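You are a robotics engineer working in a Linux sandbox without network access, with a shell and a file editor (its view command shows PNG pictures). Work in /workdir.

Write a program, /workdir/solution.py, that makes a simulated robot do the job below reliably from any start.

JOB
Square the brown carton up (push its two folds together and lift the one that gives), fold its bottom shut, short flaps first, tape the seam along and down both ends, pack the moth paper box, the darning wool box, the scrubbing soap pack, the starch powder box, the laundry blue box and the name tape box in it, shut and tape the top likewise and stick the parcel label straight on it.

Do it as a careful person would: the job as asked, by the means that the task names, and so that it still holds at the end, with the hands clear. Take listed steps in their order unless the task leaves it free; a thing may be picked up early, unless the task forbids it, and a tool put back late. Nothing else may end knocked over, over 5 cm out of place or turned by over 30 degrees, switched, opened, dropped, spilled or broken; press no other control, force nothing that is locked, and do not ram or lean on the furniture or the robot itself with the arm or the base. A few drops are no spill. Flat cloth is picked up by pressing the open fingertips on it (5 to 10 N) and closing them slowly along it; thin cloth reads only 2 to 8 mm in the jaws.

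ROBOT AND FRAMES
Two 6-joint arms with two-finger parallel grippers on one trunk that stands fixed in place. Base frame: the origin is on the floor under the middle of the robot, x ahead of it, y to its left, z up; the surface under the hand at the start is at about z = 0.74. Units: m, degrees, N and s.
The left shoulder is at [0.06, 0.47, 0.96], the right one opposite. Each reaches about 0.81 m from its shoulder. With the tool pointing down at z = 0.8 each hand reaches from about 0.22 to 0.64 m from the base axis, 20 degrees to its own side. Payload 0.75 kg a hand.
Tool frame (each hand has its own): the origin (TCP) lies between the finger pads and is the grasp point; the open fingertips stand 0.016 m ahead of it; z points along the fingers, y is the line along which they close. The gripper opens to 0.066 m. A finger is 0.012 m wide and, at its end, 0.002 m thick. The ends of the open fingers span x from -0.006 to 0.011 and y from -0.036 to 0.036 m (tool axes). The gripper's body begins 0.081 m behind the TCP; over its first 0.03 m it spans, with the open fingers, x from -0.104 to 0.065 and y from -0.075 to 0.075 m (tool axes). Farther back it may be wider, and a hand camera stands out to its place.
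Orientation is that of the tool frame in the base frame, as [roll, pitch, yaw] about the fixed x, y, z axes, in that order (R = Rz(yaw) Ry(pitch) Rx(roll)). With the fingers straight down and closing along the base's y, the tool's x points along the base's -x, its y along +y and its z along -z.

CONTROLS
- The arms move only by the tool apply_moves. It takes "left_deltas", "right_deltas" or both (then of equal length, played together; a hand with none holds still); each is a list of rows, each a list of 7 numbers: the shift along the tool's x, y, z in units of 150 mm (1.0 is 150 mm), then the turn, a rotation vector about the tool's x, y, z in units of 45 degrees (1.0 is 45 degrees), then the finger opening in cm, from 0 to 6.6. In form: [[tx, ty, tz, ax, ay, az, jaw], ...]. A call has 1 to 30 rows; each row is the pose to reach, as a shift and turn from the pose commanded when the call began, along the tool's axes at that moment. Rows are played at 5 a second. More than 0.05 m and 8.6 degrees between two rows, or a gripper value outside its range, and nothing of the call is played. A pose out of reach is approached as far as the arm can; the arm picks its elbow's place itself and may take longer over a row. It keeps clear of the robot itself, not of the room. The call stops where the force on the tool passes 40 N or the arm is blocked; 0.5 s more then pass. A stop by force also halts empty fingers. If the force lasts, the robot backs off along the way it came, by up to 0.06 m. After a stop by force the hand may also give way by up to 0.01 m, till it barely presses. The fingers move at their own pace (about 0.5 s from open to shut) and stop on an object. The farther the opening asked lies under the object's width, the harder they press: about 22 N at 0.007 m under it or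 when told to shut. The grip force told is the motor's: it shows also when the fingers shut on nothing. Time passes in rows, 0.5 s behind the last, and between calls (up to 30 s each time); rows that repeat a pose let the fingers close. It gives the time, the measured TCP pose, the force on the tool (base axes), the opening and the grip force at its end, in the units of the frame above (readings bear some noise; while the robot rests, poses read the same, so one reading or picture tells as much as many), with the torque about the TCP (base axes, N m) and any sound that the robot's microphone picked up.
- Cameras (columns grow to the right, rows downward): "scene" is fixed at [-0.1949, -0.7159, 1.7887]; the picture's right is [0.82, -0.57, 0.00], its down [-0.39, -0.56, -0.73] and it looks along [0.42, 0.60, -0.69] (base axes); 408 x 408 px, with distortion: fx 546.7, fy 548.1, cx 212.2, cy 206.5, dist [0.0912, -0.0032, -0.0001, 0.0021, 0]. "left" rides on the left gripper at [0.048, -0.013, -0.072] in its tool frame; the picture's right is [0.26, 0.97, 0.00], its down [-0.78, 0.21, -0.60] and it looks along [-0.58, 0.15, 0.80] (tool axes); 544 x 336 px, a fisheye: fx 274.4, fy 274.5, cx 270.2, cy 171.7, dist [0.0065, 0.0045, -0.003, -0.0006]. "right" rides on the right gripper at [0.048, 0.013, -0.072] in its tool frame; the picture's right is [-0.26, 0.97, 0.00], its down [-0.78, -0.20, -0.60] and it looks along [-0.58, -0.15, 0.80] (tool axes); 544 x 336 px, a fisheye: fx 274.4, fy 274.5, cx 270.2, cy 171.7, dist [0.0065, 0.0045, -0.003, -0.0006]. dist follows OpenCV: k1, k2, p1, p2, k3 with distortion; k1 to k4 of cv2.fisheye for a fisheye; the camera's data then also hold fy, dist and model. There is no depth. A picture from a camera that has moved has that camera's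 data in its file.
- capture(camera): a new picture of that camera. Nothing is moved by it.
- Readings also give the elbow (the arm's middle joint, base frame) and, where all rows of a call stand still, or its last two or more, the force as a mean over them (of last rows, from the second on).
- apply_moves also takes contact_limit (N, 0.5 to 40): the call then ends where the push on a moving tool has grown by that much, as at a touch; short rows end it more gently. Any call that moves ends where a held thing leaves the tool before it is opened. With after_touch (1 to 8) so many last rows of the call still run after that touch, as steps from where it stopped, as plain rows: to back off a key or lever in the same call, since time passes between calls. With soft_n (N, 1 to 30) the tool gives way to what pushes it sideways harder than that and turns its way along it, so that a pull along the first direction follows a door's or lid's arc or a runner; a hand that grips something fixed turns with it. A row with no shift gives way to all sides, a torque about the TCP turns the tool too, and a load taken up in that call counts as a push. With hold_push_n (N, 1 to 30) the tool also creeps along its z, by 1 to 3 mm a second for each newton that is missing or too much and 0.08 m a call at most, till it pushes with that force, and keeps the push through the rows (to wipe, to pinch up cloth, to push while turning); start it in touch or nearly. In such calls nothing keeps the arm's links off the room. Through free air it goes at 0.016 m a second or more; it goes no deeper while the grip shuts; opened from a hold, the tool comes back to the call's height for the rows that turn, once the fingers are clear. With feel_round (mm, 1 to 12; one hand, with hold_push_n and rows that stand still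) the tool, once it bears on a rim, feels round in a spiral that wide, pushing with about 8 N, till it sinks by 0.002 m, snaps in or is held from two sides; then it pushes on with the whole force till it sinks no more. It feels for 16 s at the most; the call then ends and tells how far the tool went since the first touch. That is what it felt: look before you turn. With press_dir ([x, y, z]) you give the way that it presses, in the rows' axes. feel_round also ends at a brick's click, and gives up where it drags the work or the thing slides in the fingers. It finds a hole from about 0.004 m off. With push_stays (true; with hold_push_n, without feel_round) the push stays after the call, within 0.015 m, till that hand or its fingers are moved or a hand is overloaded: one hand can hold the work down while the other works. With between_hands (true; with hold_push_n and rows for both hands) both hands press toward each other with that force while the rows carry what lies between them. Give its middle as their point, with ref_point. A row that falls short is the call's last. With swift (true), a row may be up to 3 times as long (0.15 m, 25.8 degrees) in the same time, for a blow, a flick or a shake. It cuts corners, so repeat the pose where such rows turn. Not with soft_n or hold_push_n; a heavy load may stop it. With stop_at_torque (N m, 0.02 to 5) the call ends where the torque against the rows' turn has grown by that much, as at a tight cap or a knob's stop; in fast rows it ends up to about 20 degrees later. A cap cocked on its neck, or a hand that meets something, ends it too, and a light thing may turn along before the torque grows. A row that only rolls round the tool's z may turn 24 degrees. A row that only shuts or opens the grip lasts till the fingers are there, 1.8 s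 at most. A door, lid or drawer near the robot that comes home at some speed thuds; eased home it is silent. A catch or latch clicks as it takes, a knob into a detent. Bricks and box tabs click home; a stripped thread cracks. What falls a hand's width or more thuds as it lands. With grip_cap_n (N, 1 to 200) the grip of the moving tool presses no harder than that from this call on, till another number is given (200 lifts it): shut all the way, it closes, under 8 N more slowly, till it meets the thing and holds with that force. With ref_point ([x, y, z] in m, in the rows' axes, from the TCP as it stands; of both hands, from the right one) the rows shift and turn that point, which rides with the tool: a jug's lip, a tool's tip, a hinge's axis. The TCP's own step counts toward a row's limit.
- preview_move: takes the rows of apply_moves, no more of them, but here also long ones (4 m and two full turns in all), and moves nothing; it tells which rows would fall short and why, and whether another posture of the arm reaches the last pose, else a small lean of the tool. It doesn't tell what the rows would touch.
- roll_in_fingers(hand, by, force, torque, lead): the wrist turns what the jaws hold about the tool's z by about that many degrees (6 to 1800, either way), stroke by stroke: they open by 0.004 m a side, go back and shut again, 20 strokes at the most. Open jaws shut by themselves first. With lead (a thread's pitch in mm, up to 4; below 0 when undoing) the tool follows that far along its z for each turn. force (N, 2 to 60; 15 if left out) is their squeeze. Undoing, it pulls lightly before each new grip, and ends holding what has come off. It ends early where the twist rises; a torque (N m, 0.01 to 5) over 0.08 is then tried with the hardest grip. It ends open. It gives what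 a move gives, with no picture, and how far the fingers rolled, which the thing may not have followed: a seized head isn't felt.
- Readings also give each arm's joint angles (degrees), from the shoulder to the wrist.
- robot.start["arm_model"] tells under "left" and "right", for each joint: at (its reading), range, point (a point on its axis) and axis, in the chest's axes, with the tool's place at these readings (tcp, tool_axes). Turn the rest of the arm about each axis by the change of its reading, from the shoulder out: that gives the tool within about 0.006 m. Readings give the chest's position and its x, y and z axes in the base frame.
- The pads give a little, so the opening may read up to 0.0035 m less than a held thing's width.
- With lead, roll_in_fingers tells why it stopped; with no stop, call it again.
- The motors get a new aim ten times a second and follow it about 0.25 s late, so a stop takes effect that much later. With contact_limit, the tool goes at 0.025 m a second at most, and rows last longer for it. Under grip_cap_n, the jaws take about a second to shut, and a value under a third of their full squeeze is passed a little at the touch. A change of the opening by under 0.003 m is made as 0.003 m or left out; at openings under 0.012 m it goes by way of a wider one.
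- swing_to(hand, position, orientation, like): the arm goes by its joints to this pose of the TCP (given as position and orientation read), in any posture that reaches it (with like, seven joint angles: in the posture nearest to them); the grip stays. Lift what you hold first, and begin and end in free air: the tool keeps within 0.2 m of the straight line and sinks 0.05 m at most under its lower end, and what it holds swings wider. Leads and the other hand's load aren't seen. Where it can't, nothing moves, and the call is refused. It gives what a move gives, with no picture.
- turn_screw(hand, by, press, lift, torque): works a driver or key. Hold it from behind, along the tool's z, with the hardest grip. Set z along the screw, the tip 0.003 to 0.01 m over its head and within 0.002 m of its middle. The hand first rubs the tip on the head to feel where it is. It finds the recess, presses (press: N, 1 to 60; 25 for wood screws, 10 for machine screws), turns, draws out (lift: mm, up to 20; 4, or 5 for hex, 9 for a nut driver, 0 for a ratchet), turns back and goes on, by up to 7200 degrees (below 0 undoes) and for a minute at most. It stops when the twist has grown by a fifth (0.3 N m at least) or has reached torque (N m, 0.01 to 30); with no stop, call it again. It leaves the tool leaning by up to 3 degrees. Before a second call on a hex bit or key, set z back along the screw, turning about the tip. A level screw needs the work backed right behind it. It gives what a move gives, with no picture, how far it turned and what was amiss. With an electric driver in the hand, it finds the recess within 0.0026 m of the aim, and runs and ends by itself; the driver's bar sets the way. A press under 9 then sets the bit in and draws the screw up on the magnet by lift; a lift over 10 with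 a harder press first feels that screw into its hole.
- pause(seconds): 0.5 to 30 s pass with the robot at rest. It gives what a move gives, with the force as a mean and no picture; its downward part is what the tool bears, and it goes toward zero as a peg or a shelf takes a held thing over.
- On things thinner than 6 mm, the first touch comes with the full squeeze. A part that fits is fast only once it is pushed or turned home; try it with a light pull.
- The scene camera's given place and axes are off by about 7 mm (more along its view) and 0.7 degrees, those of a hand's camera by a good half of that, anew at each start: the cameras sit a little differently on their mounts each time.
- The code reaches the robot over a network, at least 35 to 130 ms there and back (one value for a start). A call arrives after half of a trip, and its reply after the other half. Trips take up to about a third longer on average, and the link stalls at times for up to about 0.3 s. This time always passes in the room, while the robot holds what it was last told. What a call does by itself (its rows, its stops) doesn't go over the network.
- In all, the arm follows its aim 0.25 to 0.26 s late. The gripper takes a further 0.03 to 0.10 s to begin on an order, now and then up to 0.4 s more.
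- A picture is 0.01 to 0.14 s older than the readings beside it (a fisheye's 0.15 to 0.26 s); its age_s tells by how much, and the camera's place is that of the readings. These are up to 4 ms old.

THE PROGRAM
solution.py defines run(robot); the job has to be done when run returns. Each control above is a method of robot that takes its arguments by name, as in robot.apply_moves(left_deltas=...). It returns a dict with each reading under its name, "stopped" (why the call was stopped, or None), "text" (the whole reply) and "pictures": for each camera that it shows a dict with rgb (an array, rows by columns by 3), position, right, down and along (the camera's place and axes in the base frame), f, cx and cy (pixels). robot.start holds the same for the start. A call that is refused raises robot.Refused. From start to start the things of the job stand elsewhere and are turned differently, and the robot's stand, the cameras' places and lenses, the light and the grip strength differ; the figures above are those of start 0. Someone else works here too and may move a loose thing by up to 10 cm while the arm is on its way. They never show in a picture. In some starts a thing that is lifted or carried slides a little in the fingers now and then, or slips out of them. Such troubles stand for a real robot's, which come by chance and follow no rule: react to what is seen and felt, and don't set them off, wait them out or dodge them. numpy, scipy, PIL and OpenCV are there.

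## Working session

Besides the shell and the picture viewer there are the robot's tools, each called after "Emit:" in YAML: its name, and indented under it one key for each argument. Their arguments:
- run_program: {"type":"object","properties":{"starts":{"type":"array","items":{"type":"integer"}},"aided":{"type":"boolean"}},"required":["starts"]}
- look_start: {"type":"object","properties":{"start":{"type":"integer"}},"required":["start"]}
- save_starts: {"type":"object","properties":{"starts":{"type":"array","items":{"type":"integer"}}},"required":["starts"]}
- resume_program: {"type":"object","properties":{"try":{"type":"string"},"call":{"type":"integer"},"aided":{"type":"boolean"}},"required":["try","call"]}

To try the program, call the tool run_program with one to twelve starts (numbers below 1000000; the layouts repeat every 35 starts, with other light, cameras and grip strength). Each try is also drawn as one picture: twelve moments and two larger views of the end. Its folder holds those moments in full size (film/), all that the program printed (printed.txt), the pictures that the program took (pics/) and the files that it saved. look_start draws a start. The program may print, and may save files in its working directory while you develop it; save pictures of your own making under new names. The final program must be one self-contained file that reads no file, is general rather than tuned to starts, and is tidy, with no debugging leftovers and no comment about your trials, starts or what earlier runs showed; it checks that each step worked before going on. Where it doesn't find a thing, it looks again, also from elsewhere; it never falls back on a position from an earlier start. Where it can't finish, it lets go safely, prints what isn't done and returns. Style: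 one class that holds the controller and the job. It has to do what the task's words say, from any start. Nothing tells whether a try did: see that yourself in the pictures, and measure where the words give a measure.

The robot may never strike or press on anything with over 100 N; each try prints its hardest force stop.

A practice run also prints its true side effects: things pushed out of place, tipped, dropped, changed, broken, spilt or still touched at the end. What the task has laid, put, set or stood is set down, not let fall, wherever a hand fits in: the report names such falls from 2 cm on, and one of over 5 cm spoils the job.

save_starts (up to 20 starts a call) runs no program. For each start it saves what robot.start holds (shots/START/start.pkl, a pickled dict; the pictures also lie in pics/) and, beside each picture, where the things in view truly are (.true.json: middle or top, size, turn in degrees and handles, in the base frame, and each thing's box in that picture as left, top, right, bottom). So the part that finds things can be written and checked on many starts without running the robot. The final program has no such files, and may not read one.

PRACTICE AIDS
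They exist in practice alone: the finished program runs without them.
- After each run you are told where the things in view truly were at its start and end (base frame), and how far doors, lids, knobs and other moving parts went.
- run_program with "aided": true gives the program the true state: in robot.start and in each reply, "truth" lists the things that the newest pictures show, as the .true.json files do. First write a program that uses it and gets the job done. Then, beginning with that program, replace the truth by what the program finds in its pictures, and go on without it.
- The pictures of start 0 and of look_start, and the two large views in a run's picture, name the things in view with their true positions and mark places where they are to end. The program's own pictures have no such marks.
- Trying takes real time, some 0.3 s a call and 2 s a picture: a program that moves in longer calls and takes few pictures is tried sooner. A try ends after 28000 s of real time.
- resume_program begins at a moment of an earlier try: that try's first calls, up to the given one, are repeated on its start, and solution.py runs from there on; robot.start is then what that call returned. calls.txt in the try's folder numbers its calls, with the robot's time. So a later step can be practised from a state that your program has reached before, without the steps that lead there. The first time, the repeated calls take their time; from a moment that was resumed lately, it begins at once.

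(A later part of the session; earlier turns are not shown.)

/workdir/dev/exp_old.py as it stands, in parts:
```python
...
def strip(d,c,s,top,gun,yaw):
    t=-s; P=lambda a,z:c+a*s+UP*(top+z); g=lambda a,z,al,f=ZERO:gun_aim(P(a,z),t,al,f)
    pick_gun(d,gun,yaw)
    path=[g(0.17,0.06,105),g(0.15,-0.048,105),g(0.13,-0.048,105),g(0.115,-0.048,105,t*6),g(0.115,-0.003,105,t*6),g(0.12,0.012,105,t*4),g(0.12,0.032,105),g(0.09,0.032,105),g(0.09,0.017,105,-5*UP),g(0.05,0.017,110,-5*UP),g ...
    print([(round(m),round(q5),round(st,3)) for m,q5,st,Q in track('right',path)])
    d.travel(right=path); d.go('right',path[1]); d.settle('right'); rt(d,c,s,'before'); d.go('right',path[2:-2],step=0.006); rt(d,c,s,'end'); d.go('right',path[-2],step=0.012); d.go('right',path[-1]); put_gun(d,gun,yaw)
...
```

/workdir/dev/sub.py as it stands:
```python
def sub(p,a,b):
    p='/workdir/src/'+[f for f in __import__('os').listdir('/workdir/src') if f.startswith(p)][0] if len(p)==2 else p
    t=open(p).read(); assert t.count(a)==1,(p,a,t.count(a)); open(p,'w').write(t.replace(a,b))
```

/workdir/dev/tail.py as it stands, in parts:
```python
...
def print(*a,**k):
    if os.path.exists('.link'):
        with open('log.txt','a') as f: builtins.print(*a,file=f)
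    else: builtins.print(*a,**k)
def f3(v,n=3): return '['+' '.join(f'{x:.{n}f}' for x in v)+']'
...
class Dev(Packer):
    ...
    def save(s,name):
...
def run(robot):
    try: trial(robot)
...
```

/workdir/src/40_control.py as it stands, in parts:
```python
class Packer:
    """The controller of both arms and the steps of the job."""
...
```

```bash
cd /workdir; cat src/66_pack.py src/90_run.py; cat dev/tail.py dev/dry.py dev/mk.sh dev/logs.sh dev/plan.py dev/exp.py
```

```text
    # ------------------------------------------------------------ packing

    def contains(self, views, name):
        """Whether an item's colour shows inside the open carton."""
        inside = set_down([resting(cuboid((LONG - 0.02, SHORT - 0.02, 0.04)))], *self.carton.pose)
        opening = set_down([cuboid((LONG, SHORT, 0.001), HEIGHT * UP)], *self.carton.pose)
        return sum((patches(view, ITEMS[name][0]).cells & (beyond(view, inside, view.rays) < 0)
                    & (beyond(view, opening, view.rays) < 0)).sum() for view in views) > 20

    def put_in(self, name):
        if not self.ready(name):
            self.make_room()
        easy, hand, grip = self.packing_choice(name, self.blocks[name])
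        if easy < 0:
            raise Failed(f"the {name} is out of reach")
        self.take_item(name, hand, grip)
        block, slot, side = self.blocks[name], SLOTS[list(ITEMS).index(name)], -SIDE[hand]
        height = block.top - TABLE
        floor = 2 * CARD + max([list(ITEMS.values())[under][1][2] for under in slot[2]], default=0)
        along, row, flip = side * slot[0], side * slot[1], rz(heading(-grip.R[:, 0]))

        def at(x, y, z, tilt):
            turned = rx(tilt * row) @ flip
            return self.at_carton(Aim(vec(x, y * row, z) + turned @ (grip.p - UP * height / 2), turned @ grip.R), hand)

        z = floor + block.size[1] / 2 * sind(20) + height / 2 * cosd(20)
        path = [at(0.4 * along - 0.07, 0, 0.24, 0), at(0.4 * along - 0.02, 0.01, 0.225, 5), at(0.4 * along, 0.025, 0.16, 15),
                at(along, 0.04, z + 0.04, 20), at(along, 0.04, z + 0.012, 20), at(along, 0.04, z, 20)]
        self.travel(**{hand: path})
        self.check_hold(hand, name)
        self.go(hand, path[1:5], step=0.015)
        self.lower(hand, path[5])
        self.release(hand, 100 * block.size[1] + 0.9)
        self.go(hand, path[3::-1], step=0.015)

    def pack(self):
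        """Put the items in, one after the other, and see each lie inside."""
        views = self.centre_carton()
        for name in ITEMS:
            tries = 0
            while name in self.blocks and not self.contains(views, name):
                if tries == 2:
                    raise Failed(f"the {name} is not in the carton")
                self.put_in(name)
                views, tries = self.centre_carton(), tries + 1
            self.blocks.pop(name, None)
            self.stranded.discard(name)

    # ------------------------------------------------------------ the label

    def label_place(self):
        """Where the label belongs: along the seam on the near flap, its gripped end to the right."""
        x, y, yaw = self.carton.pose
        return vec(*(rz(yaw) @ vec(0.04, -0.042, 0))[:2] + (x, y), yaw + 180)

    def plan_label(self):
        """The plainest pinch that both takes the label off the feeder and lays it on the carton."""
        below = self.blocks["carton"]._replace(top=TABLE + SHUT_HEIGHT - 0.012)
        pinches = itertools.product((0, 15, -15, 30, -30, 45, -45), (20, 30, 40, 50), (1, -1))
        pinches = sorted(pinches, key=lambda pinch: abs(pinch[0]) / 1.5 + pinch[1])
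        for least, (skew, pitch, roll) in itertools.product((0.5, 0), pinches):
            if (merit("right", placed(label_way_off(skew, pitch, roll), *self.blocks[LABEL].pose), self.obstacles(LABEL, "feeder")) > least
                    and merit("right", placed(label_way_down(skew, roll), *self.label_place()), [below, *self.obstacles("carton")]) > least):
                return skew, pitch, roll
        raise Failed("the label is out of reach")

    def take_label(self):
        self.withdraw("left")
        self.seek(LABEL)
        skew, pitch, roll = self.plan_label()
        before, pinch, *away = path = placed(label_way_off(skew, pitch, roll), *self.blocks[LABEL].pose)
        self.travel(right=[raised(before, 0.06), *path])
        self.go("right", before)
        self.settle("right")
        self.go("right", pinch, step=0.006)
        self.settle("right")
        self.grip("right", 0, 6, grip_cap_n=200)
        self.arm["right"].held = vec(*itertools.product((-0.04, 0.04), (-0.03 * roll,), (0.12,)))
        self.go("right", away[0]._replace(jaw=0), step=0.005)
        self.go("right", away[1]._replace(jaw=0), step=0.01)
        return label_way_down(skew, roll)

    def see_label(self, held):
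        """How far the label, held above its place or lying on it, is off that place: x and y in its axes, and its turn."""
        x, y, yaw = self.label_place()
        view = self.look("left", vec(x, y, TABLE + SHUT_HEIGHT + 0.06 * held), 0.28, (20, 35))
        grip = vec(0.057 - 0.102 * cosd(36), 0, SHUT_HEIGHT + 0.102 * sind(36) + 0.04) if held else vec(-0.045, 0, SHUT_HEIGHT)

        def shape(off):
            sheet = cuboid((*LABEL_SIZE, 0.0005), 0.045 * X) @ ry(off[3]).T + grip
            return set_down([sheet @ rz(off[2]).T + (*off[:2], 0)], x, y, yaw)

        score, off = fit([view], "white", shape, [vec(0, 0, turned, 36 * held) for turned in (0, -20, 20)],
                         vec(0.015, 0.015, 12, 8 if held else 0.5))
        if score < 0.65:
            raise Failed("the label is not " + ("in the fingers" if held else "on the carton"))
        return off[:3]

    def rub(self, strokes):
        """Press the label on with the left fingertips; each stroke is (from, to, across) in the label's axes."""
        def at(x, y, up=0.0, force=0.0):
            return placed(aim(vec(x, y, SHUT_HEIGHT + 0.002 + up), rz(180) @ leaning(30), TIP, 0, -force * UP), *self.label_place())

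        for start, end, y in strokes:
            self.go("left", at(start, y, 0.015))
            self.settle("left")
            self.go("left", [at(start, y), at(start, y, -0.003, 7), at(end, y, -0.003, 7)], step=0.008)

    def stick_label(self):
        self.see_carton()
        path, (x, y, yaw) = self.take_label(), self.label_place()
        self.travel(right=placed(path, x, y, yaw))
        self.settle("right")
        off = self.see_label(held=True)
        path = placed(path, *(vec(x, y, 0) - rz(yaw - off[2]) @ vec(*off[:2], 0))[:2], yaw - off[2])
        self.go("right", path[0])
        self.settle("right")
        self.go("right", path[1:], step=0.006)
        self.travel(left=[placed(aim(vec(0.05, 0, SHUT_HEIGHT + 0.05), rz(180) @ leaning(30), TIP, 0), x, y, yaw)])
        self.rub([(0.04, -0.01, 0)])
        self.release("right", 0.8)
        back = -unit(path[-1].R[:, 2] * (1, 1, 0))
        self.shift("right", 0.03 * back, step=0.005)
        self.shift("right", 0.08 * back + 0.06 * UP)
        self.shift("left", 0.03 * UP, push=ZERO)
        for across in (0.022, -0.022):
            self.rub([(0.048, -0.05, across)])
            self.shift("left", 0.03 * UP, push=ZERO)
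        self.shift("left", 0.06 * UP)
        self.withdraw("right")
        if abs(self.see_label(held=False)[2]) > 5:
            print("The label is not straight.")

    # ------------------------------------------------------------ the job

    def return_gun(self):
        """Put the gun back where it was found; the parcel makes way if it has to."""
        home = self.gun_home
        if home.gap(self.blocks["carton"]) < 0.04:
            self.bench = self.bench + (0, 0.08, 0)
            self.centre_carton()
        for _ in range(3):
            self.seek(GUN)
            gun = self.blocks[GUN]
            if np.linalg.norm(gun.centre - home.centre) < 0.025 and abs(wrap(gun.yaw - home.yaw)) < 12:
                return
            self.take_gun()
            self.put_gun(home)
        raise Failed("the tape gun is not back in its place")

    def run(self):
        steps = [("find the things", self.survey), ("make room", self.make_room), ("square the carton", self.square),
                 ("turn it bottom up", self.invert), ("fold the bottom", self.fold_flaps), ("tape the bottom", self.tape),
                 ("turn it upright", self.set_upright), ("spread its flaps", self.flare), ("pack it", self.pack),
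                 ("fold the top", self.fold_flaps), ("tape the top", self.tape), ("stick the label on", self.stick_label),
                 ("put the tape gun back", self.return_gun)]
        try:
            while steps:
                self.insist(steps[0][1])
                steps.pop(0)
        except (Failed, self.robot.Refused) as trouble:
            print(f"Stopped: {trouble}. Not done: {', '.join(name for name, _ in steps)}.")
        self.finish()

    def finish(self):
        """Let go of everything and take the hands away."""
        for step in (self.let_go, lambda: self.withdraw("left"), lambda: self.withdraw("right")):
            try:
                step()
            except (Failed, self.robot.Refused) as trouble:
                print(f"While clearing the hands: {trouble}.")


def run(robot):
    Packer(robot).run()


# ======================================================================= practice only
import pickle, json, os, builtins, traceback
A=np.array
def print(*a,**k):
    if os.path.exists('.link'):
        with open('log.txt','a') as f: builtins.print(*a,file=f)
    else: builtins.print(*a,**k)
def f3(v,n=3): return '['+' '.join(f'{x:.{n}f}' for x in v)+']'
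def conv(x,out):
    if out and isinstance(x,(Block,Aim)): return ('@'+type(x).__name__,*x)
    if not out and type(x) is tuple and x and isinstance(x[0],str) and x[0][0]=='@': return globals()[x[0][1:]](*x[1:])
    if type(x) is dict: return {k:conv(v,out) for k,v in x.items()}
    if type(x) is list: return [conv(v,out) for v in x]
    if type(x) is SimpleNamespace: return SimpleNamespace(**conv(vars(x),out))
    return x
class Dev(Packer):
    def __init__(s,robot,state=None):
        s.n=0; s.T={}; s.last=[]; s.loud=True; Packer.__init__(s,robot); s.note(robot.start)
        if state:
            st=conv(pickle.load(open('/workdir/runs/'+state+'.state','rb')),False); s.loud=True
            for h in HANDS: vars(s.arm[h]).update(vars(st['arm'][h]))
            vars(s.carton).update(vars(st.pop('carton'))); st.pop('arm'); s.__dict__.update(st)
            if 'B' in st: s.blocks={k:Block(*b) for k,b in st['B'].items()}
    def note(s,r):
        for t in r.get('truth') or []: s.T[t['name']]=t
    def call(s,name,**kw):
        r=Packer.call(s,name,**kw); s.n+=1; s.note(r); s.reply=r
        if name=='apply_moves':
            x=[l for l in r['text'].split('\n') if not l.startswith(('time','left_','right_','chest','left joints allow','right joints allow','stops so far'))]
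            if x and 'as much as was asked' not in x[0]: print('  >>',s.n,' | '.join(x)[:150])
        return r
    def play(s,tracks,**kw):
        for h,t in tracks.items():
            Q=A([s.arm[h].q]+[x[0] for x in t]); w=[]
            if min(margin(q) for q in Q)<1.5: w.append('LIMIT '+f3(min(Q,key=margin),0))
            if np.abs(np.diff(Q,axis=0)).max()>25: w.append('JUMP')
            if max(stretch(h,*forward(h,q)) for q in Q)>REACH-1e-4: w.append('REACH')
            if w: print('  !!',s.n,h,*w)
        q0={h:nearest(h,s.arm[h].q,*s.pose(h)) for h in tracks}; st=Packer.play(s,tracks,**kw)
        with open('data.pkl','ab') as f:
            for h in tracks: a=s.arm[h]; pickle.dump(dict(n=s.n,h=h,st=st,rows=len(tracks[h]),q=a.q,way=a.way,trim=a.trim,push=a.push,q0=q0[h],qm=nearest(h,a.q,*s.pose(h)),qc=nearest(h,a.q,*a.command),F=s.now[h+'_wrist_force']),f)
        return st
    def save(s,name):
        pickle.dump(conv({k:v for k,v in s.__dict__.items() if k not in('robot','now','reply')},True),open(name+'.state','wb')); print('CHECKPOINT',name,'call',s.n)
    def show(s,tag='',hands=HANDS):
        for h in ([hands] if isinstance(hands,str) else hands):
            p,R=s.pose(h); a=s.arm[h]
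            print(f"{s.n} {tag} {h[0].upper()} p{f3(p)} e{f3((p-a.p)*1000,0)} r{f3(rotvec(R@a.R.T),0)} F{f3(s.now[h+'_wrist_force'],0)} w{s.width(h)*1000:.1f} q{f3(a.q[3:],0)}")
    def capture(s,h):
        v=Packer.capture(s,h); s.last=s.reply.get('truth') or []; cv2.imwrite(f'v{s.n:04d}{h[0]}.png',s.reply['pictures'][h]['rgb'][:,:,::-1])
        pickle.dump(dict(hand=h,q=v.q,pic={k:x for k,x in s.reply['pictures'][h].items() if k!='rgb'},fault=s.arm[h].fault,truth=s.last,way=s.arm[h].way,load=s.arm[h].load,w=s.width(h),tag=getattr(s,'tag','')),open(f'v{s.n:04d}{h[0]}.pkl','wb')); v.n=s.n
        return v
    def pic(s,cam,name=None):
        r=s.call('capture',camera=cam); p=r['pictures'][cam]
        if name: s.keep(p,name,r.get('truth'))
        s.last=r.get('truth') or []
        return p
    def keep(s,p,name,truth=None):
        cv2.imwrite(f'{name}.png',p['rgb'][:,:,::-1]); json.dump({k:(v.tolist() if hasattr(v,'tolist') else v) for k,v in p.items() if k!='rgb'}|{'truth':truth,'read':{k:v for k,v in s.now.items() if k.startswith(('left_','right_'))}},open(name+'.json','w'))
    def tell(s,tag=''):
        o=[]
        for t in s.last:
            n=t['name']
            if n=='brown carton': o.append(f"C{f3(t['centre'])} yaw{t['yaw']} tilt{t['tilt']}")
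            elif n.startswith('brown carton') and 'now' in t: o.append(''.join(w[:2] for w in n.split()[2:4])+f"={t['now']:.0f}")
            elif n=='brown carton inside': o.append('in'+f3(t['top'])+f" y{t['yaw']:.0f}")
            elif n=='red tape gun' and t['centre'][2]>0.772: o.append(f"G{f3(t['centre'])} yaw{t['yaw']} tilt{t['tilt']} h{t.get('handles')}")
        print('   T',tag,' '.join(sorted(o)))
    def wall(s):
        a=[180-t['now'] if 'back' in t['name'] else t['now'] for t in s.last if t['name'].endswith('wall') and 'now' in t]
        return a[0] if a else -1
    def snap(s,name,cams=('scene',)):
        seen={}
        for c in cams: s.pic(c,f'{s.n:03d}_{name}_{c[0]}'); seen.update({t['name']:t for t in s.last})
        s.last=list(seen.values()); s.tell(name)
    def accept(s,name,block):
        ok=Packer.accept(s,name,block); t=s.T.get('red '+name if name==GUN else name)
        if block is None: print('  see',s.n,name[:8],'NONE')
        elif t: print('  see',s.n,name[:8],'ok' if ok else 'REJ',f3(block.centre[:2]),'%.0f'%block.yaw,'err',f3((block.centre[:2]-t['centre'][:2])*1000,0),'%.0f'%wrap(block.yaw-t['yaw'],90),'' if name not in ITEMS or block.size[1]>.04 else 'ON SIDE')
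        else: print('  see',s.n,name[:8],'ok' if ok else 'REJ',f3(block.centre[:2]),'%.0f'%block.yaw)
        return ok
    def see_carton(s,*a,**k):
        V=Packer.see_carton(s,*a,**k); c=s.carton
        print('  carton',s.n,f3(c.pose[:2]),'%.0f'%c.pose[2],'wall %.0f'%c.wall,f3(s.upper_flaps(),0),'views',len(V)); s.tell()
        return V
    def steps(s,text):
        for st in text.split(','):
            st=st.strip(); print(f"--- {st} call {s.n} t={s.now['time']:.0f}"); eval("s."+st.replace(";",",")+("" if "(" in st else "()")); s.save(f"c{s.n}")

def run(robot):
    try: trial(robot)
    except BaseException as e: print('CRASH','\n'.join(l for l in traceback.format_exc().split('\n') if '~~' not in l and '^^' not in l)[-900:])
"""kinematic dry run on the true layouts"""
exec(open('/workdir/dev/off.py').read())
import inspect,time
EDGE=[.23,.26,.26,.25,.23,.27,.24,.23,.26,.26,.27,.2,.27,.23,.22,.26,.27,.32,.27,.2,.23,.23,.27,.28,.3,.26,.28,.25,.25,.31,.27,.25,.28,.29,.25]
MID=[.18,-.05,.07,.09,-.09,.01,.04,-.05,.07,-.07,-.04,.05,.09,-.07,-.07,0,0,-.07,.03,.09,-.07,-.02,.02,0,.15,0,.05,0,-.03,.02,.04,.13,.12,.03,-.1]
class Dry(Packer):
    def __init__(s,n):
        class Rb: start=start(n)
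        Packer.__init__(s,Rb); T=things(n); s.w={}; s.rows=0; s.ev=[]; s.wd=0.066
        if 'brown carton' in T: t=T['brown carton']; c=A(t['centre'])+0.085*rz(t['yaw'])[:,0]
        else: t=T['brown carton inside']; c=A(t['top'])+0.085*rz(t['yaw'])[:,0]+0.045*rz(t['yaw'])[:,1]
        s.expect(pose=vec(*c[:2],t['yaw'])); S=rz(t['yaw'])[:,0]
        s.blocks['table']=s.blocks['table']._replace(top=TABLE); s.bench=vec(0.385,0.015,-88)
        for k,(col,size) in ITEMS.items(): s.blocks[k]=Block(vec(*T[k]['centre'][:2],TABLE),T[k]['yaw'],size[:2],TABLE+size[2])
        l=T[LABEL]; s.accept(LABEL,Block(vec(*l['centre'][:2],TABLE),wrap(l['yaw']+90,180),LABEL_SIZE,TABLE+.075))
        g=T.get('red tape gun') or GUNS.get(n) or dict(centre=[min(.58,c[0]+.1+.2*S[0]),min(-.21,c[1]-.3)],yaw=0); s.blocks[GUN]=Block(vec(*g['centre'][:2],TABLE),g['yaw'],GUN_SIZE[:2],TABLE+.058)
        bx=max(0.7,*(T[k]['centre'][0]+.06 for k in ITEMS if abs(T[k]['centre'][1]-c[1])<.25),0); s.blocks['board']=Block(vec(bx+.15,c[1]),0,(.3,.42),BOARD_TOP)
        s.free=(MAP[...,0]>EDGE[n])&(np.abs(MAP[...,1]-MID[n])<.71); s.bench[0]=max(.385,EDGE[n]+.07)
        s.live=True; s.gun_home=s.blocks[GUN]
    live=False
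    def joints(s,h): return s.arm[h].q if s.live else Packer.joints(s,h)
    def width(s,h): return s.wd
    def where(s): return '/'.join([f.function for f in inspect.stack()[2:12] if f.function not in('move','go','shift','play','<module>','run','where','warn','touch','grip','<lambda>','note')][:2][::-1])
    def warn(s,kind,val):
        k=s.where()+':'+kind; s.w[k]=min(s.w.get(k,9e9),val)
    def call(s,name,**kw): return dict(stopped=None,text='')
    def move(s,left=None,right=None,**kw):
        for h,p in zip(HANDS,(left,right)):
            for a in ([] if p is None else [p] if isinstance(p,Aim) else p):
                if a.p is not None and a.R is not None and stretch(h,a.p,a.R)>0.597: s.warn(h[0]+'reach',-round(stretch(h,a.p,a.R)*1000))
        return Packer.move(s,left,right,**kw)
    def play(s,tracks,**kw):
        f=s.where()
        for rows in zip(*tracks.values()):
            s.rows+=1
            for h,(q,jaw,push) in zip(tracks,rows):
                a=s.arm[h]
                if np.abs(q-a.q).max()>25: s.warn(h[0]+'jump',-round(np.abs(q-a.q).max()))
                if margin(q)<2: s.warn(h[0]+'lim%d'%(1+np.argmin(np.minimum(q-JOINT_MIN,JOINT_MAX-q))),round(margin(q)))
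                a.q,a.jaw,a.push=q,jaw,push; a.p,a.R=forward(h,q)
            for h in tracks:
                for k,v in zip(['other','self',*s.blocks],s.room(h,s.arm[h].q)):
                    if k=='other': v+=0.025
                    if v<0 and not(k=='table' and 'gun' in f and 'travel' not in f) and not(k=='carton' and 'travel' not in f) and not(k==s.target and 'travel' not in f) and not(k=='table' and v>-.012) and not (k==s.target and len(s.arm[h].held)): s.warn(h[0]+'-'+k[:6],round(v*1000))
    target=None
    def settle(s,*h,**k): pass
    def touch(s,h,by,limit=5): s.shift(h,by*0.5); return True
    def span(s): return 0.4 if s.arm['right'].p[2]>0.77 else 0.42
    def capture(s,h): return None
    def see_carton(s,hands=HANDS,walls=()):
        for h in hands: s.look(h,vec(*s.carton.pose[:2],(TABLE+s.blocks['carton'].top)/2),0.4,(25,40))
    def take(s,name,hand,grip,width,force):
        s.target=name; s.wd=width; Packer.take(s,name,hand,grip,width,force); s.ev.append(name[:3]+hand[0].upper())
    def rake(s,name,*a): s.target=name; s.ev.append('RAKE-%s-%s%d-%d'%(name[:3],a[0][0],a[2],a[3]*1000)); Packer.rake(s,name,*a)
    def twist_flat(s): s.ev.append('TWIST'); Packer.twist_flat(s)
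    def make_room(s):
        Packer.make_room(s); s.ev+=['NOTREADY-'+n[:3] for n in ITEMS if n in s.blocks and not s.ready(n)]
    def taped(s): s.look("right", set_down([vec(0.08, 0, s.rim())], *s.carton.pose)[0], 0.3, (45, 55), (0, 20, 40)); return True
    done=()
    def contains(s,v,name): return name in s.done
    def put_in(s,name): Packer.put_in(s,name); s.done+=(name,)
    def see_label(s,held): s.look("left", vec(*s.label_place()[:2], TABLE + SHUT_HEIGHT + 0.06 * held), 0.28, (20, 35)); return ZERO
    def plan_label(s): r=Packer.plan_label(s); s.ev.append('L%d/%d/%d'%r); s.target=LABEL; return r
def recognise(views,name,expected=None): return expected
GUNS={int(k):v for k,v in json.load(open('/workdir/dev/guns.json')).items()}|{8:dict(centre=[.44,-.24],yaw=2),5:dict(centre=[.593,-.318],yaw=-2),19:dict(centre=[.438,-.21],yaw=15),34:dict(centre=[.474,-.397],yaw=4),12:dict(centre=[.57,-.205],yaw=-5)}
if __name__=='__main__':
    steps=sys.argv[1].split(',')
    for n in map(int,sys.argv[2:]) if len(sys.argv)>2 else range(35):
        d=Dry(n); t=time.time(); d.travel(ASIDE,ASIDE); d.w={}
        try:
            for st in steps: eval("d."+st.replace(";",",")+("" if "(" in st else "()"))
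        except Failed as e: d.ev.append('FAILED '+str(e))
        print(n,'%.0fs'%(time.time()-t),*d.ev,*[f'{k}={v}' for k,v in d.w.items()])
#!/bin/bash
# src/*.py + practice subclass + helper experiments + stdin -> solution.py
cd /workdir; cat src/*.py dev/tail.py dev/exp.py - > solution.py; python3 -c "import solution"
#!/bin/bash
# logs of the newest run number (all starts); N = lines
cd /workdir; n=$(ls runs | sort | tail -1 | cut -d_ -f1); for R in runs/${n}_*; do echo "== $R"; cut -c1-${W:-170} $R/log.txt | tail -${N:-60}; grep -A12 Traceback $R/printed.txt | tail -8; done
exec(open('/workdir/dev/dry.py').read().split("if __name__")[0])
COL=dict(green=(0,170,0),purple=(150,0,200),yellow=(220,200,0),pink=(255,120,180),blue=(0,60,255),red=(255,0,0))
def plan(d,title='',marks=()):
    k=260; im=np.full((int(.85*k),int(1.6*k),3),255,np.uint8); px=lambda p:(int((.8-p[1])*k),int((.9-p[0])*k))
    def poly(b,c,t=1): cv2.polylines(im,[A([px(b.centre+rz(b.yaw)@vec(sx*b.size[0]/2,sy*b.size[1]/2,0)) for sx,sy in((1,1),(1,-1),(-1,-1),(-1,1))])],True,c,t)
    for n,b in d.blocks.items():
        if n not in('table','stand'): poly(b._replace(centre=vec(*b.centre[:2],0)),COL[ITEMS[n][0]] if n in ITEMS else (0,0,0),2 if n in marks else 1)
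    poly(Block(vec(*d.bench[:2],0),-88,(.24,.17),0),(170,170,170))
    for h in HANDS: cv2.circle(im,px(SHOULDER[h]),int(.597*k),(200,200,255),1)
    cv2.putText(im,title,(4,14),0,.5,(0,0,0),1); return im
if __name__=='__main__':
    ims=[]
    for n in map(int,sys.argv[1:]):
        d=Dry(n); d.travel(ASIDE,ASIDE)
        try: d.make_room()
        except Failed as e: print(n,e)
        ims.append(plan(d,str(n),[k for k in ITEMS if not d.ready(k)]))
    tile(ims,3)
def roller(d,tag):
    d.pic('scene'); g=d.T['red tape gun']; c=d.T['brown carton inside']; s=rz(wrap(c['yaw']+90,180)-90)[:,0]; C=A(g['centre'])-A(c['top']); v=A(g['centre'])-A(g['handles'][0])
    al=np.degrees(np.arctan2(-v[2],v@s))+10.6; x=C@s+.142*cosd(al)-.051*sind(al); z=g['centre'][2]-.142*sind(al)-.051*cosd(al)-TABLE-d.rim()-CARD/2
    a=d.arm['right']; p,R=d.pose('right'); e=p+R@GUN_ROLLER-a.p-a.R@GUN_ROLLER
    print(d.n,tag,'true x %.0f z %.0f n %.0f slope %.0f'%(x*1e3,z*1e3,1e3*(C+1.5*v)@np.cross(UP,s),al),'err s %.0f z %.0f'%(e@s*1e3,e[2]*1e3),'F s %.0f z %.0f'%(A(d.now['right_wrist_force'])@s,d.now['right_wrist_force'][2]),'w %.1f'%(d.width('right')*1e3),d.heard,f3(c['top'][:2])); d.heard=[]
```

```bash
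cd /workdir; python3 - <<'E'
exec(open('dev/sub.py').read())
sub('dev/tail.py','''            st=st.strip(); print(f"--- {st} call {s.n} t={s.now['time']:.0f}"); eval("s."+st.replace(";",",")+("" if "(" in st else "()")); s.save(f"c{s.n}")
''','''            st=st.strip(); s.insist(getattr(s,st)) if "(" not in st else (eval("s."+st.replace(";",",")), s.save(f"c{s.n}"))
    def insist(s,step,*a,**k):
        print(f"--- {step.__name__} call {s.n} t={s.now['time']:.0f}"); r=Packer.insist(s,step,*a,**dict(k,tries=s.TRIES))
        if not any(x.put_back for x in s.arm.values()): s.save(f"c{s.n}")
        return r
    TRIES=2
    def put_in(s,name):
        print('  put_in',name,s.n); Packer.put_in(s,name); s.save(f"c{s.n}")
    def contains(s,views,name):
        r=Packer.contains(s,views,name); t=s.T.get(name)
        if r or name in getattr(s,'tried',()): print('  contains',name[:8],r,t and (f3(t['centre']),t['yaw'],t.get('tilt')))
        s.tried=getattr(s,'tried',())+(name,); return r
    def taped(s):
        r=Packer.taped(s); print('  taped',s.n,r); return r
    def see_label(s,held):
        r=Packer.see_label(s,held); print('  label',s.n,held,f3(r)); return r
''')
E
dev/mk.sh <<'E'
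def trial(robot):
    Dev(robot).run()
E
echo ok
```

```text
ok
```

Emit:
run_program:
  starts: [5,22]
  aided: true

```text
start 5: the program ran to its end; ended at 489 s after 194 calls; force stops 1, the hardest at 52 N; side effects: none; picture: runs/067_start5/film.png
truly, at the start (base frame, m): brown carton middle [0.403, 0.074, 0.742], turned -79.0 degrees; moth paper box middle [0.477, 0.498, 0.752], turned 127.0 degrees; brown carton inside top [0.359, 0.066, 0.828], turned -79.0 degrees; darning wool box middle [0.687, 0.393, 0.755], turned 31.0 degrees; scrubbing soap pack middle [0.443, 0.347, 0.757], turned 75.0 degrees; starch powder box middle [0.604, 0.106, 0.759], turned -163.0 degrees; laundry blue box middle [0.366, 0.48, 0.755], turned -98.0 degrees; name tape box middle [0.585, 0.244, 0.753], turned 147.0 degrees; parcel label middle [0.446, -0.499, 0.815], turned -71.0 degrees; brown carton front bottom flap middle [0.311, 0.057, 0.742], turned to 0.0 degrees (shut 90.0, open 0.0); brown carton left bottom flap middle [0.308, 0.092, 0.749], turned to 0.0 degrees (shut 90.0, open 0.0); brown carton back bottom flap middle [0.342, -0.11, 0.752], turned to 0.0 degrees (shut 90.0, open 0.0); brown carton left wall middle [0.396, 0.109, 0.749], turned to 2.0 degrees (shut 90.0, open 0.0); brown carton back wall middle [0.434, -0.093, 0.752], turned to 178.0 degrees (shut 90.0, open 0.0); brown carton left top flap middle [0.485, 0.125, 0.749], turned to 0.0 degrees (shut 90.0, open 0.0); brown carton front top flap middle [0.495, 0.092, 0.742], turned to 0.0 degrees (shut 90.0, open 0.0)
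truly, at the end (base frame, m): brown carton middle [0.442, -0.058, 0.876], turned -163.0 degrees; moth paper box middle [0.477, 0.498, 0.752], turned 127.0 degrees; brown carton inside top [0.466, -0.141, 0.921], turned -163.0 degrees; darning wool box middle [0.326, 0.336, 0.755], turned 93.0 degrees; scrubbing soap pack middle [0.443, 0.347, 0.757], turned 75.0 degrees; starch powder box middle [0.594, 0.423, 0.759], turned -155.0 degrees; laundry blue box middle [0.366, 0.48, 0.755], turned -98.0 degrees; name tape box middle [0.585, 0.244, 0.753], turned 147.0 degrees; parcel label middle [0.446, -0.499, 0.815], turned -71.0 degrees; brown carton back bottom flap middle [0.407, -0.232, 0.97], turned to -6.0 degrees (shut 90.0, open 0.0); brown carton right bottom flap middle [0.302, -0.175, 0.966], turned to -7.0 degrees (shut 90.0, open 0.0); brown carton back wall middle [0.406, -0.228, 0.876], turned to 119.2 degrees (shut 90.0, open 0.0); label feeder middle [0.47, -0.49, 0.777], turned -71.0 degrees; brown carton right wall middle [0.307, -0.177, 0.876], turned to 60.8 degrees (shut 90.0, open 0.0); brown carton back top flap middle [0.405, -0.227, 0.783], turned to 1.3 degrees (shut 90.0, open 0.0); brown carton right top flap middle [0.307, -0.177, 0.787], turned to 0.6 degrees (shut 90.0, open 0.0)
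truly, parts that move: brown carton front bottom flap turns from 90 (shut) to 0 (open) degrees: 0 at the start, -0.4 to 9.3 on the way, 1.4 at the end; brown carton left bottom flap turns from 90 (shut) to 0 (open) degrees: 0 at the start, -0.5 to 8.2 on the way, -0.5 at the end; brown carton back bottom flap turns from 90 (shut) to 0 (open) degrees: 0 at the start, -6.2 to 1.7 on the way, -6 at the end; brown carton left wall turns from 90 (shut) to 0 (open) degrees: 2 at the start, 2 to 135 on the way, 60.8 at the end; brown carton back wall turns from 90 (shut) to 0 (open) degrees: 178 at the start, 45 to 178 on the way, 119.2 at the end; brown carton left top flap turns from 90 (shut) to 0 (open) degrees: 0 at the start, 0 to 0 on the way, -0 at the end; brown carton front top flap turns from 90 (shut) to 0 (open) degrees: 0 at the start, -1.8 to 2.3 on the way, -0.1 at the end; brown carton back top flap turns from 90 (shut) to 0 (open) degrees: 0 at the start, -0.3 to 1.6 on the way, 1.3 at the end

start 22: the program ran to its end; ended at 612 s after 260 calls; force stops 0; side effects: none; picture: runs/067_start22/film.png
truly, at the start (base frame, m): brown carton middle [0.393, 0.11, 0.742], turned -84.0 degrees; moth paper box middle [0.629, 0.399, 0.752], turned -114.0 degrees; brown carton inside top [0.349, 0.106, 0.828], turned -84.0 degrees; darning wool box middle [0.343, 0.349, 0.755], turned 153.0 degrees; scrubbing soap pack middle [0.455, 0.317, 0.757], turned 58.0 degrees; starch powder box middle [0.459, 0.475, 0.759], turned -84.0 degrees; laundry blue box middle [0.596, 0.5, 0.755], turned -176.0 degrees; name tape box middle [0.641, 0.158, 0.753], turned -128.0 degrees; parcel label middle [0.501, -0.456, 0.815], turned -89.0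 degrees; brown carton back bottom flap middle [0.318, -0.068, 0.752], turned to 0.0 degrees (shut 90.0, open 0.0); brown carton front bottom flap middle [0.3, 0.101, 0.742], turned to 0.0 degrees (shut 90.0, open 0.0); brown carton left bottom flap middle [0.3, 0.136, 0.749], turned to 0.0 degrees (shut 90.0, open 0.0); brown carton back wall middle [0.411, -0.059, 0.752], turned to 178.0 degrees (shut 90.0, open 0.0); brown carton left wall middle [0.39, 0.145, 0.749], turned to 2.0 degrees (shut 90.0, open 0.0); brown carton back top flap middle [0.504, -0.049, 0.752], turned to 0.0 degrees (shut 90.0, open 0.0); brown carton front top flap middle [0.487, 0.12, 0.742], turned to 0.0 degrees (shut 90.0, open 0.0)
truly, at the end (base frame, m): brown carton middle [0.377, -0.066, 0.746], turned -7.0 degrees; moth paper box middle [0.629, 0.399, 0.752], turned -114.0 degrees; brown carton inside top [0.372, -0.106, 0.835], turned -7.0 degrees; darning wool box middle [0.343, 0.349, 0.755], turned 153.0 degrees; scrubbing soap pack middle [0.329, 0.483, 0.757], turned -28.0 degrees; starch powder box middle [0.459, 0.475, 0.759], turned -84.0 degrees; laundry blue box middle [0.596, 0.5, 0.755], turned -176.0 degrees; name tape box middle [0.448, 0.603, 0.753], turned -161.0 degrees; parcel label middle [0.501, -0.456, 0.815], turned -89.0 degrees; brown carton back bottom flap middle [0.444, -0.16, 0.913], turned to -9.9 degrees (shut 90.0, open 0.0); label feeder middle [0.527, -0.455, 0.777], turned -89.0 degrees; brown carton left bottom flap middle [0.284, -0.142, 0.829], turned to -1.0 degrees (shut 90.0, open 0.0); red tape gun middle [0.519, -0.633, 0.769], turned 0.0 degrees
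truly, parts that move: brown carton back bottom flap turns from 90 (shut) to 0 (open) degrees: 0 at the start, -9.9 to 2.1 on the way, -9.9 at the end; brown carton front bottom flap turns from 90 (shut) to 0 (open) degrees: 0 at the start, -0.2 to 0.3 on the way, -0.2 at the end; brown carton left bottom flap turns from 90 (shut) to 0 (open) degrees: 0 at the start, -1.2 to 2.9 on the way, -1 at the end; brown carton back wall turns from 90 (shut) to 0 (open) degrees: 178 at the start, 45.2 to 178 on the way, 117.1 at the end; brown carton left wall turns from 90 (shut) to 0 (open) degrees: 2 at the start, 2 to 134.9 on the way, 62.9 at the end; brown carton back top flap turns from 90 (shut) to 0 (open) degrees: 0 at the start, 0 to 4.3 on the way, 4.3 at the end; brown carton front top flap turns from 90 (shut) to 0 (open) degrees: 0 at the start, -0.7 to 2.5 on the way, 1.4 at the end; brown carton left top flap turns from 90 (shut) to 0 (open) degrees: 0 at the start, 0 to 1.6 on the way, 0.9 at the end
```

```bash
cd /workdir; N=70 W=200 dev/logs.sh
```

```text
== runs/067_start22
--- survey call 0 t=0
  see 89 tape gun ok [0.504 -0.288] -1 err [-3 -2] -0 
  see 89 parcel l ok [0.496 -0.458] 1 err [-5 -2] -0 
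  see 89 moth pap ok [0.628 0.394] 65 err [-1 -5] -1 
  see 89 darning  ok [0.342 0.345] -28 err [-1 -4] -1 
  see 89 scrubbin ok [0.454 0.313] 58 err [-1 -4] -0 
  see 89 starch p ok [0.459 0.471] -88 err [0 -4] -4 
  see 89 laundry  ok [0.595 0.495] 4 err [-1 -5] -0 
  see 89 name tap ok [0.637 0.154] 51 err [-4 -4] -1 
CHECKPOINT c89 call 89
--- make_room call 89 t=222
  see 92 tape gun ok [0.503 -0.288] -1 err [-4 -2] -0 
  see 110 scrubbin ok [0.454 0.316] 58 err [-1 -1] -0 
  see 127 name tap ok [0.638 0.154] 52 err [-3 -4] -0 
  see 136 name tap ok [0.569 0.212] 51 err [-1 -4] -0 
  see 138 name tap ok [0.568 0.213] 51 err [-2 -3] -0 
  >> 146 stopped in row 5 (left hand): the held thing left the tool; the commanded pose is now the measured one
Trying again: the name tape box slipped out.
  see 151 name tap ok [0.566 0.214] 51 err [-2 -3] -1 
CHECKPOINT c163 call 163
--- square call 163 t=373
  carton 167 [0.398 0.023] -84 wall 2 [0 0 0 0] views 2
   T  babo=0 bato=0 bawa=178 frbo=0 frto=0 in[0.349 0.106 0.828] y-84 lebo=0 leto=0 lewa=2
  >> 190 stopped in row 21 (left hand): the arm was blocked (hand on something outside); the commanded pose is now the measured one
Trying again: the carton is not as it should be.
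  carton 218 [0.512 -0.090] -136 wall 90 [0 0 0 0] views 2
   T  C[0.420 0.010 0.876] yaw-137.0 tilt90 babo=-8 frbo=0 frto=1 in[0.479 -0.053 0.921] y-137 lebo=1 lewa=92 ribo=1 riwa=92
CHECKPOINT c218 call 218
--- invert call 218 t=502
  !! 218 left LIMIT [22 72 26 87 114 172] REACH
  >> 219 left hand out of reach, approached as far as the arm can: row 14 (row 14: joint 2, 6 at its end (1 is at the shoulder); short by 0.005 m and 1.0 degre
Trying again: the left arm was held up on its way: out of reach.
  !! 219 left LIMIT [20 63 26 89 116 180] REACH
  >> 220 left hand out of reach, approached as far as the arm can: row 2 (row 2: joint 6 at its end (1 is at the shoulder); short by 0.014 m and 0.0 degrees)
  !! 220 left LIMIT [22 72 26 87 114 172] REACH
  !! 224 left LIMIT [24 77 26 84 112 166] REACH
  >> 225 left hand out of reach, approached as far as the arm can: row 2 (row 2: joint 2 at its end (1 is at the shoulder); short by 0.011 m and 0.0 degrees)
  !! 225 left LIMIT [25 78 26 85 111 166] REACH
  >> 226 left hand out of reach, approached as far as the arm can: row 1 (row 1: joint 2 at its end (1 is at the shoulder); short by 0.005 m and 1.0 degrees)
  !! 226 left LIMIT [18 33 113 101 71 214] REACH
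  >> 227 left hand out of reach, approached as far as the arm can: row 1 (row 1: joint 2 at its end (1 is at the shoulder); short by 0.008 m and 1.0 degrees)
  !! 227 left LIMIT [18 35 113 102 71 212]
  >> 228 left hand out of reach, approached as far as the arm can: row 7 (row 7: joint 6 at its end (1 is at the shoulder); short by 0.003 m and 5.0 degrees)
  !! 228 left LIMIT [18 35 113 102 71 212]
  >> 229 left hand out of reach, approached as far as the arm can: row 1 (row 1: joint 6 at its end (1 is at the shoulder); short by 0.004 m and 3.0 degrees)
  !! 229 left LIMIT [11 19 116 92 74 227]
  >> 230 left hand out of reach, approached as far as the arm can: row 1 (row 1: joint 6 at its end (1 is at the shoulder); short by 0.011 m and 5.0 degrees)
CHECKPOINT c230 call 230
--- fold_flaps call 230 t=533
Trying again: the carton is not as it should be.
Stopped: the carton is not as it should be. Not done: fold the bottom, tape the bottom, turn it upright, spread its flaps, pack it, fold the top, tape the top, stick the label on, put the tape gun bac
== runs/067_start5
--- survey call 0 t=0
  !! 2 right REACH
  see 49 tape gun ok [0.595 -0.321] -2 err [2 -3] -0 
  see 49 parcel l ok [0.441 -0.502] 20 err [-5 -3] 1 
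  see 49 moth pap ok [0.480 0.492] -53 err [3 -6] 0 
  see 49 darning  ok [0.691 0.388] 30 err [4 -5] -1 
  see 49 scrubbin ok [0.446 0.341] 76 err [3 -6] 1 
  see 49 starch p ok [0.607 0.100] 15 err [3 -6] -2 
  see 49 laundry  ok [0.370 0.476] 82 err [4 -4] -0 
  see 49 name tap ok [0.587 0.239] -33 err [2 -5] -0 
CHECKPOINT c49 call 49
--- make_room call 49 t=124
  see 52 tape gun ok [0.592 -0.322] -2 err [-1 -4] -0 
  see 71 darning  ok [0.691 0.387] 30 err [4 -6] -1 
  see 86 starch p ok [0.613 0.103] 16 err [9 -3] -1 
CHECKPOINT c100 call 100
--- square call 100 t=236
  carton 104 [0.422 -0.012] -80 wall 2 [0 0 0 0] views 2
   T  babo=0 bato=0 bawa=178 frbo=0 frto=0 in[0.359 0.066 0.828] y-79 lebo=0 leto=0 lewa=2
  >> 127 stopped in row 2 (left hand): the arm was blocked (hand on something outside); the commanded pose is now the measured one
Trying again: the carton is not as it should be.
  carton 154 [0.505 -0.047] -57 wall 68 [0 0 0 0] views 2
   T  C[0.420 0.076 0.876] yaw-141.0 tilt90 babo=-6 bawa=103 frbo=-0 in[0.474 0.009 0.921] y-141 lebo=1 lewa=77 ribo=-7 riwa=77
  !! 155 right REACH
  !! 156 right REACH
  >> 157 stopped in row 3 (left hand): the force on the tool passed its limit at 52 N (the readings are from after the stop); the commanded pose is now the mea
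  !! 159 right REACH
  !! 160 right REACH
  !! 161 right REACH
  !! 162 right REACH
  !! 166 right REACH
  !! 167 right REACH
  !! 168 right REACH
  !! 170 left REACH
  !! 171 left REACH
  !! 173 right REACH
  !! 177 left REACH
  !! 178 left REACH
  !! 181 right REACH
Stopped: the carton is not as it should be. Not done: square the carton, turn it bottom up, fold the bottom, tape the bottom, turn it upright, spread its flaps, pack it, fold the top, tape the top, st
```

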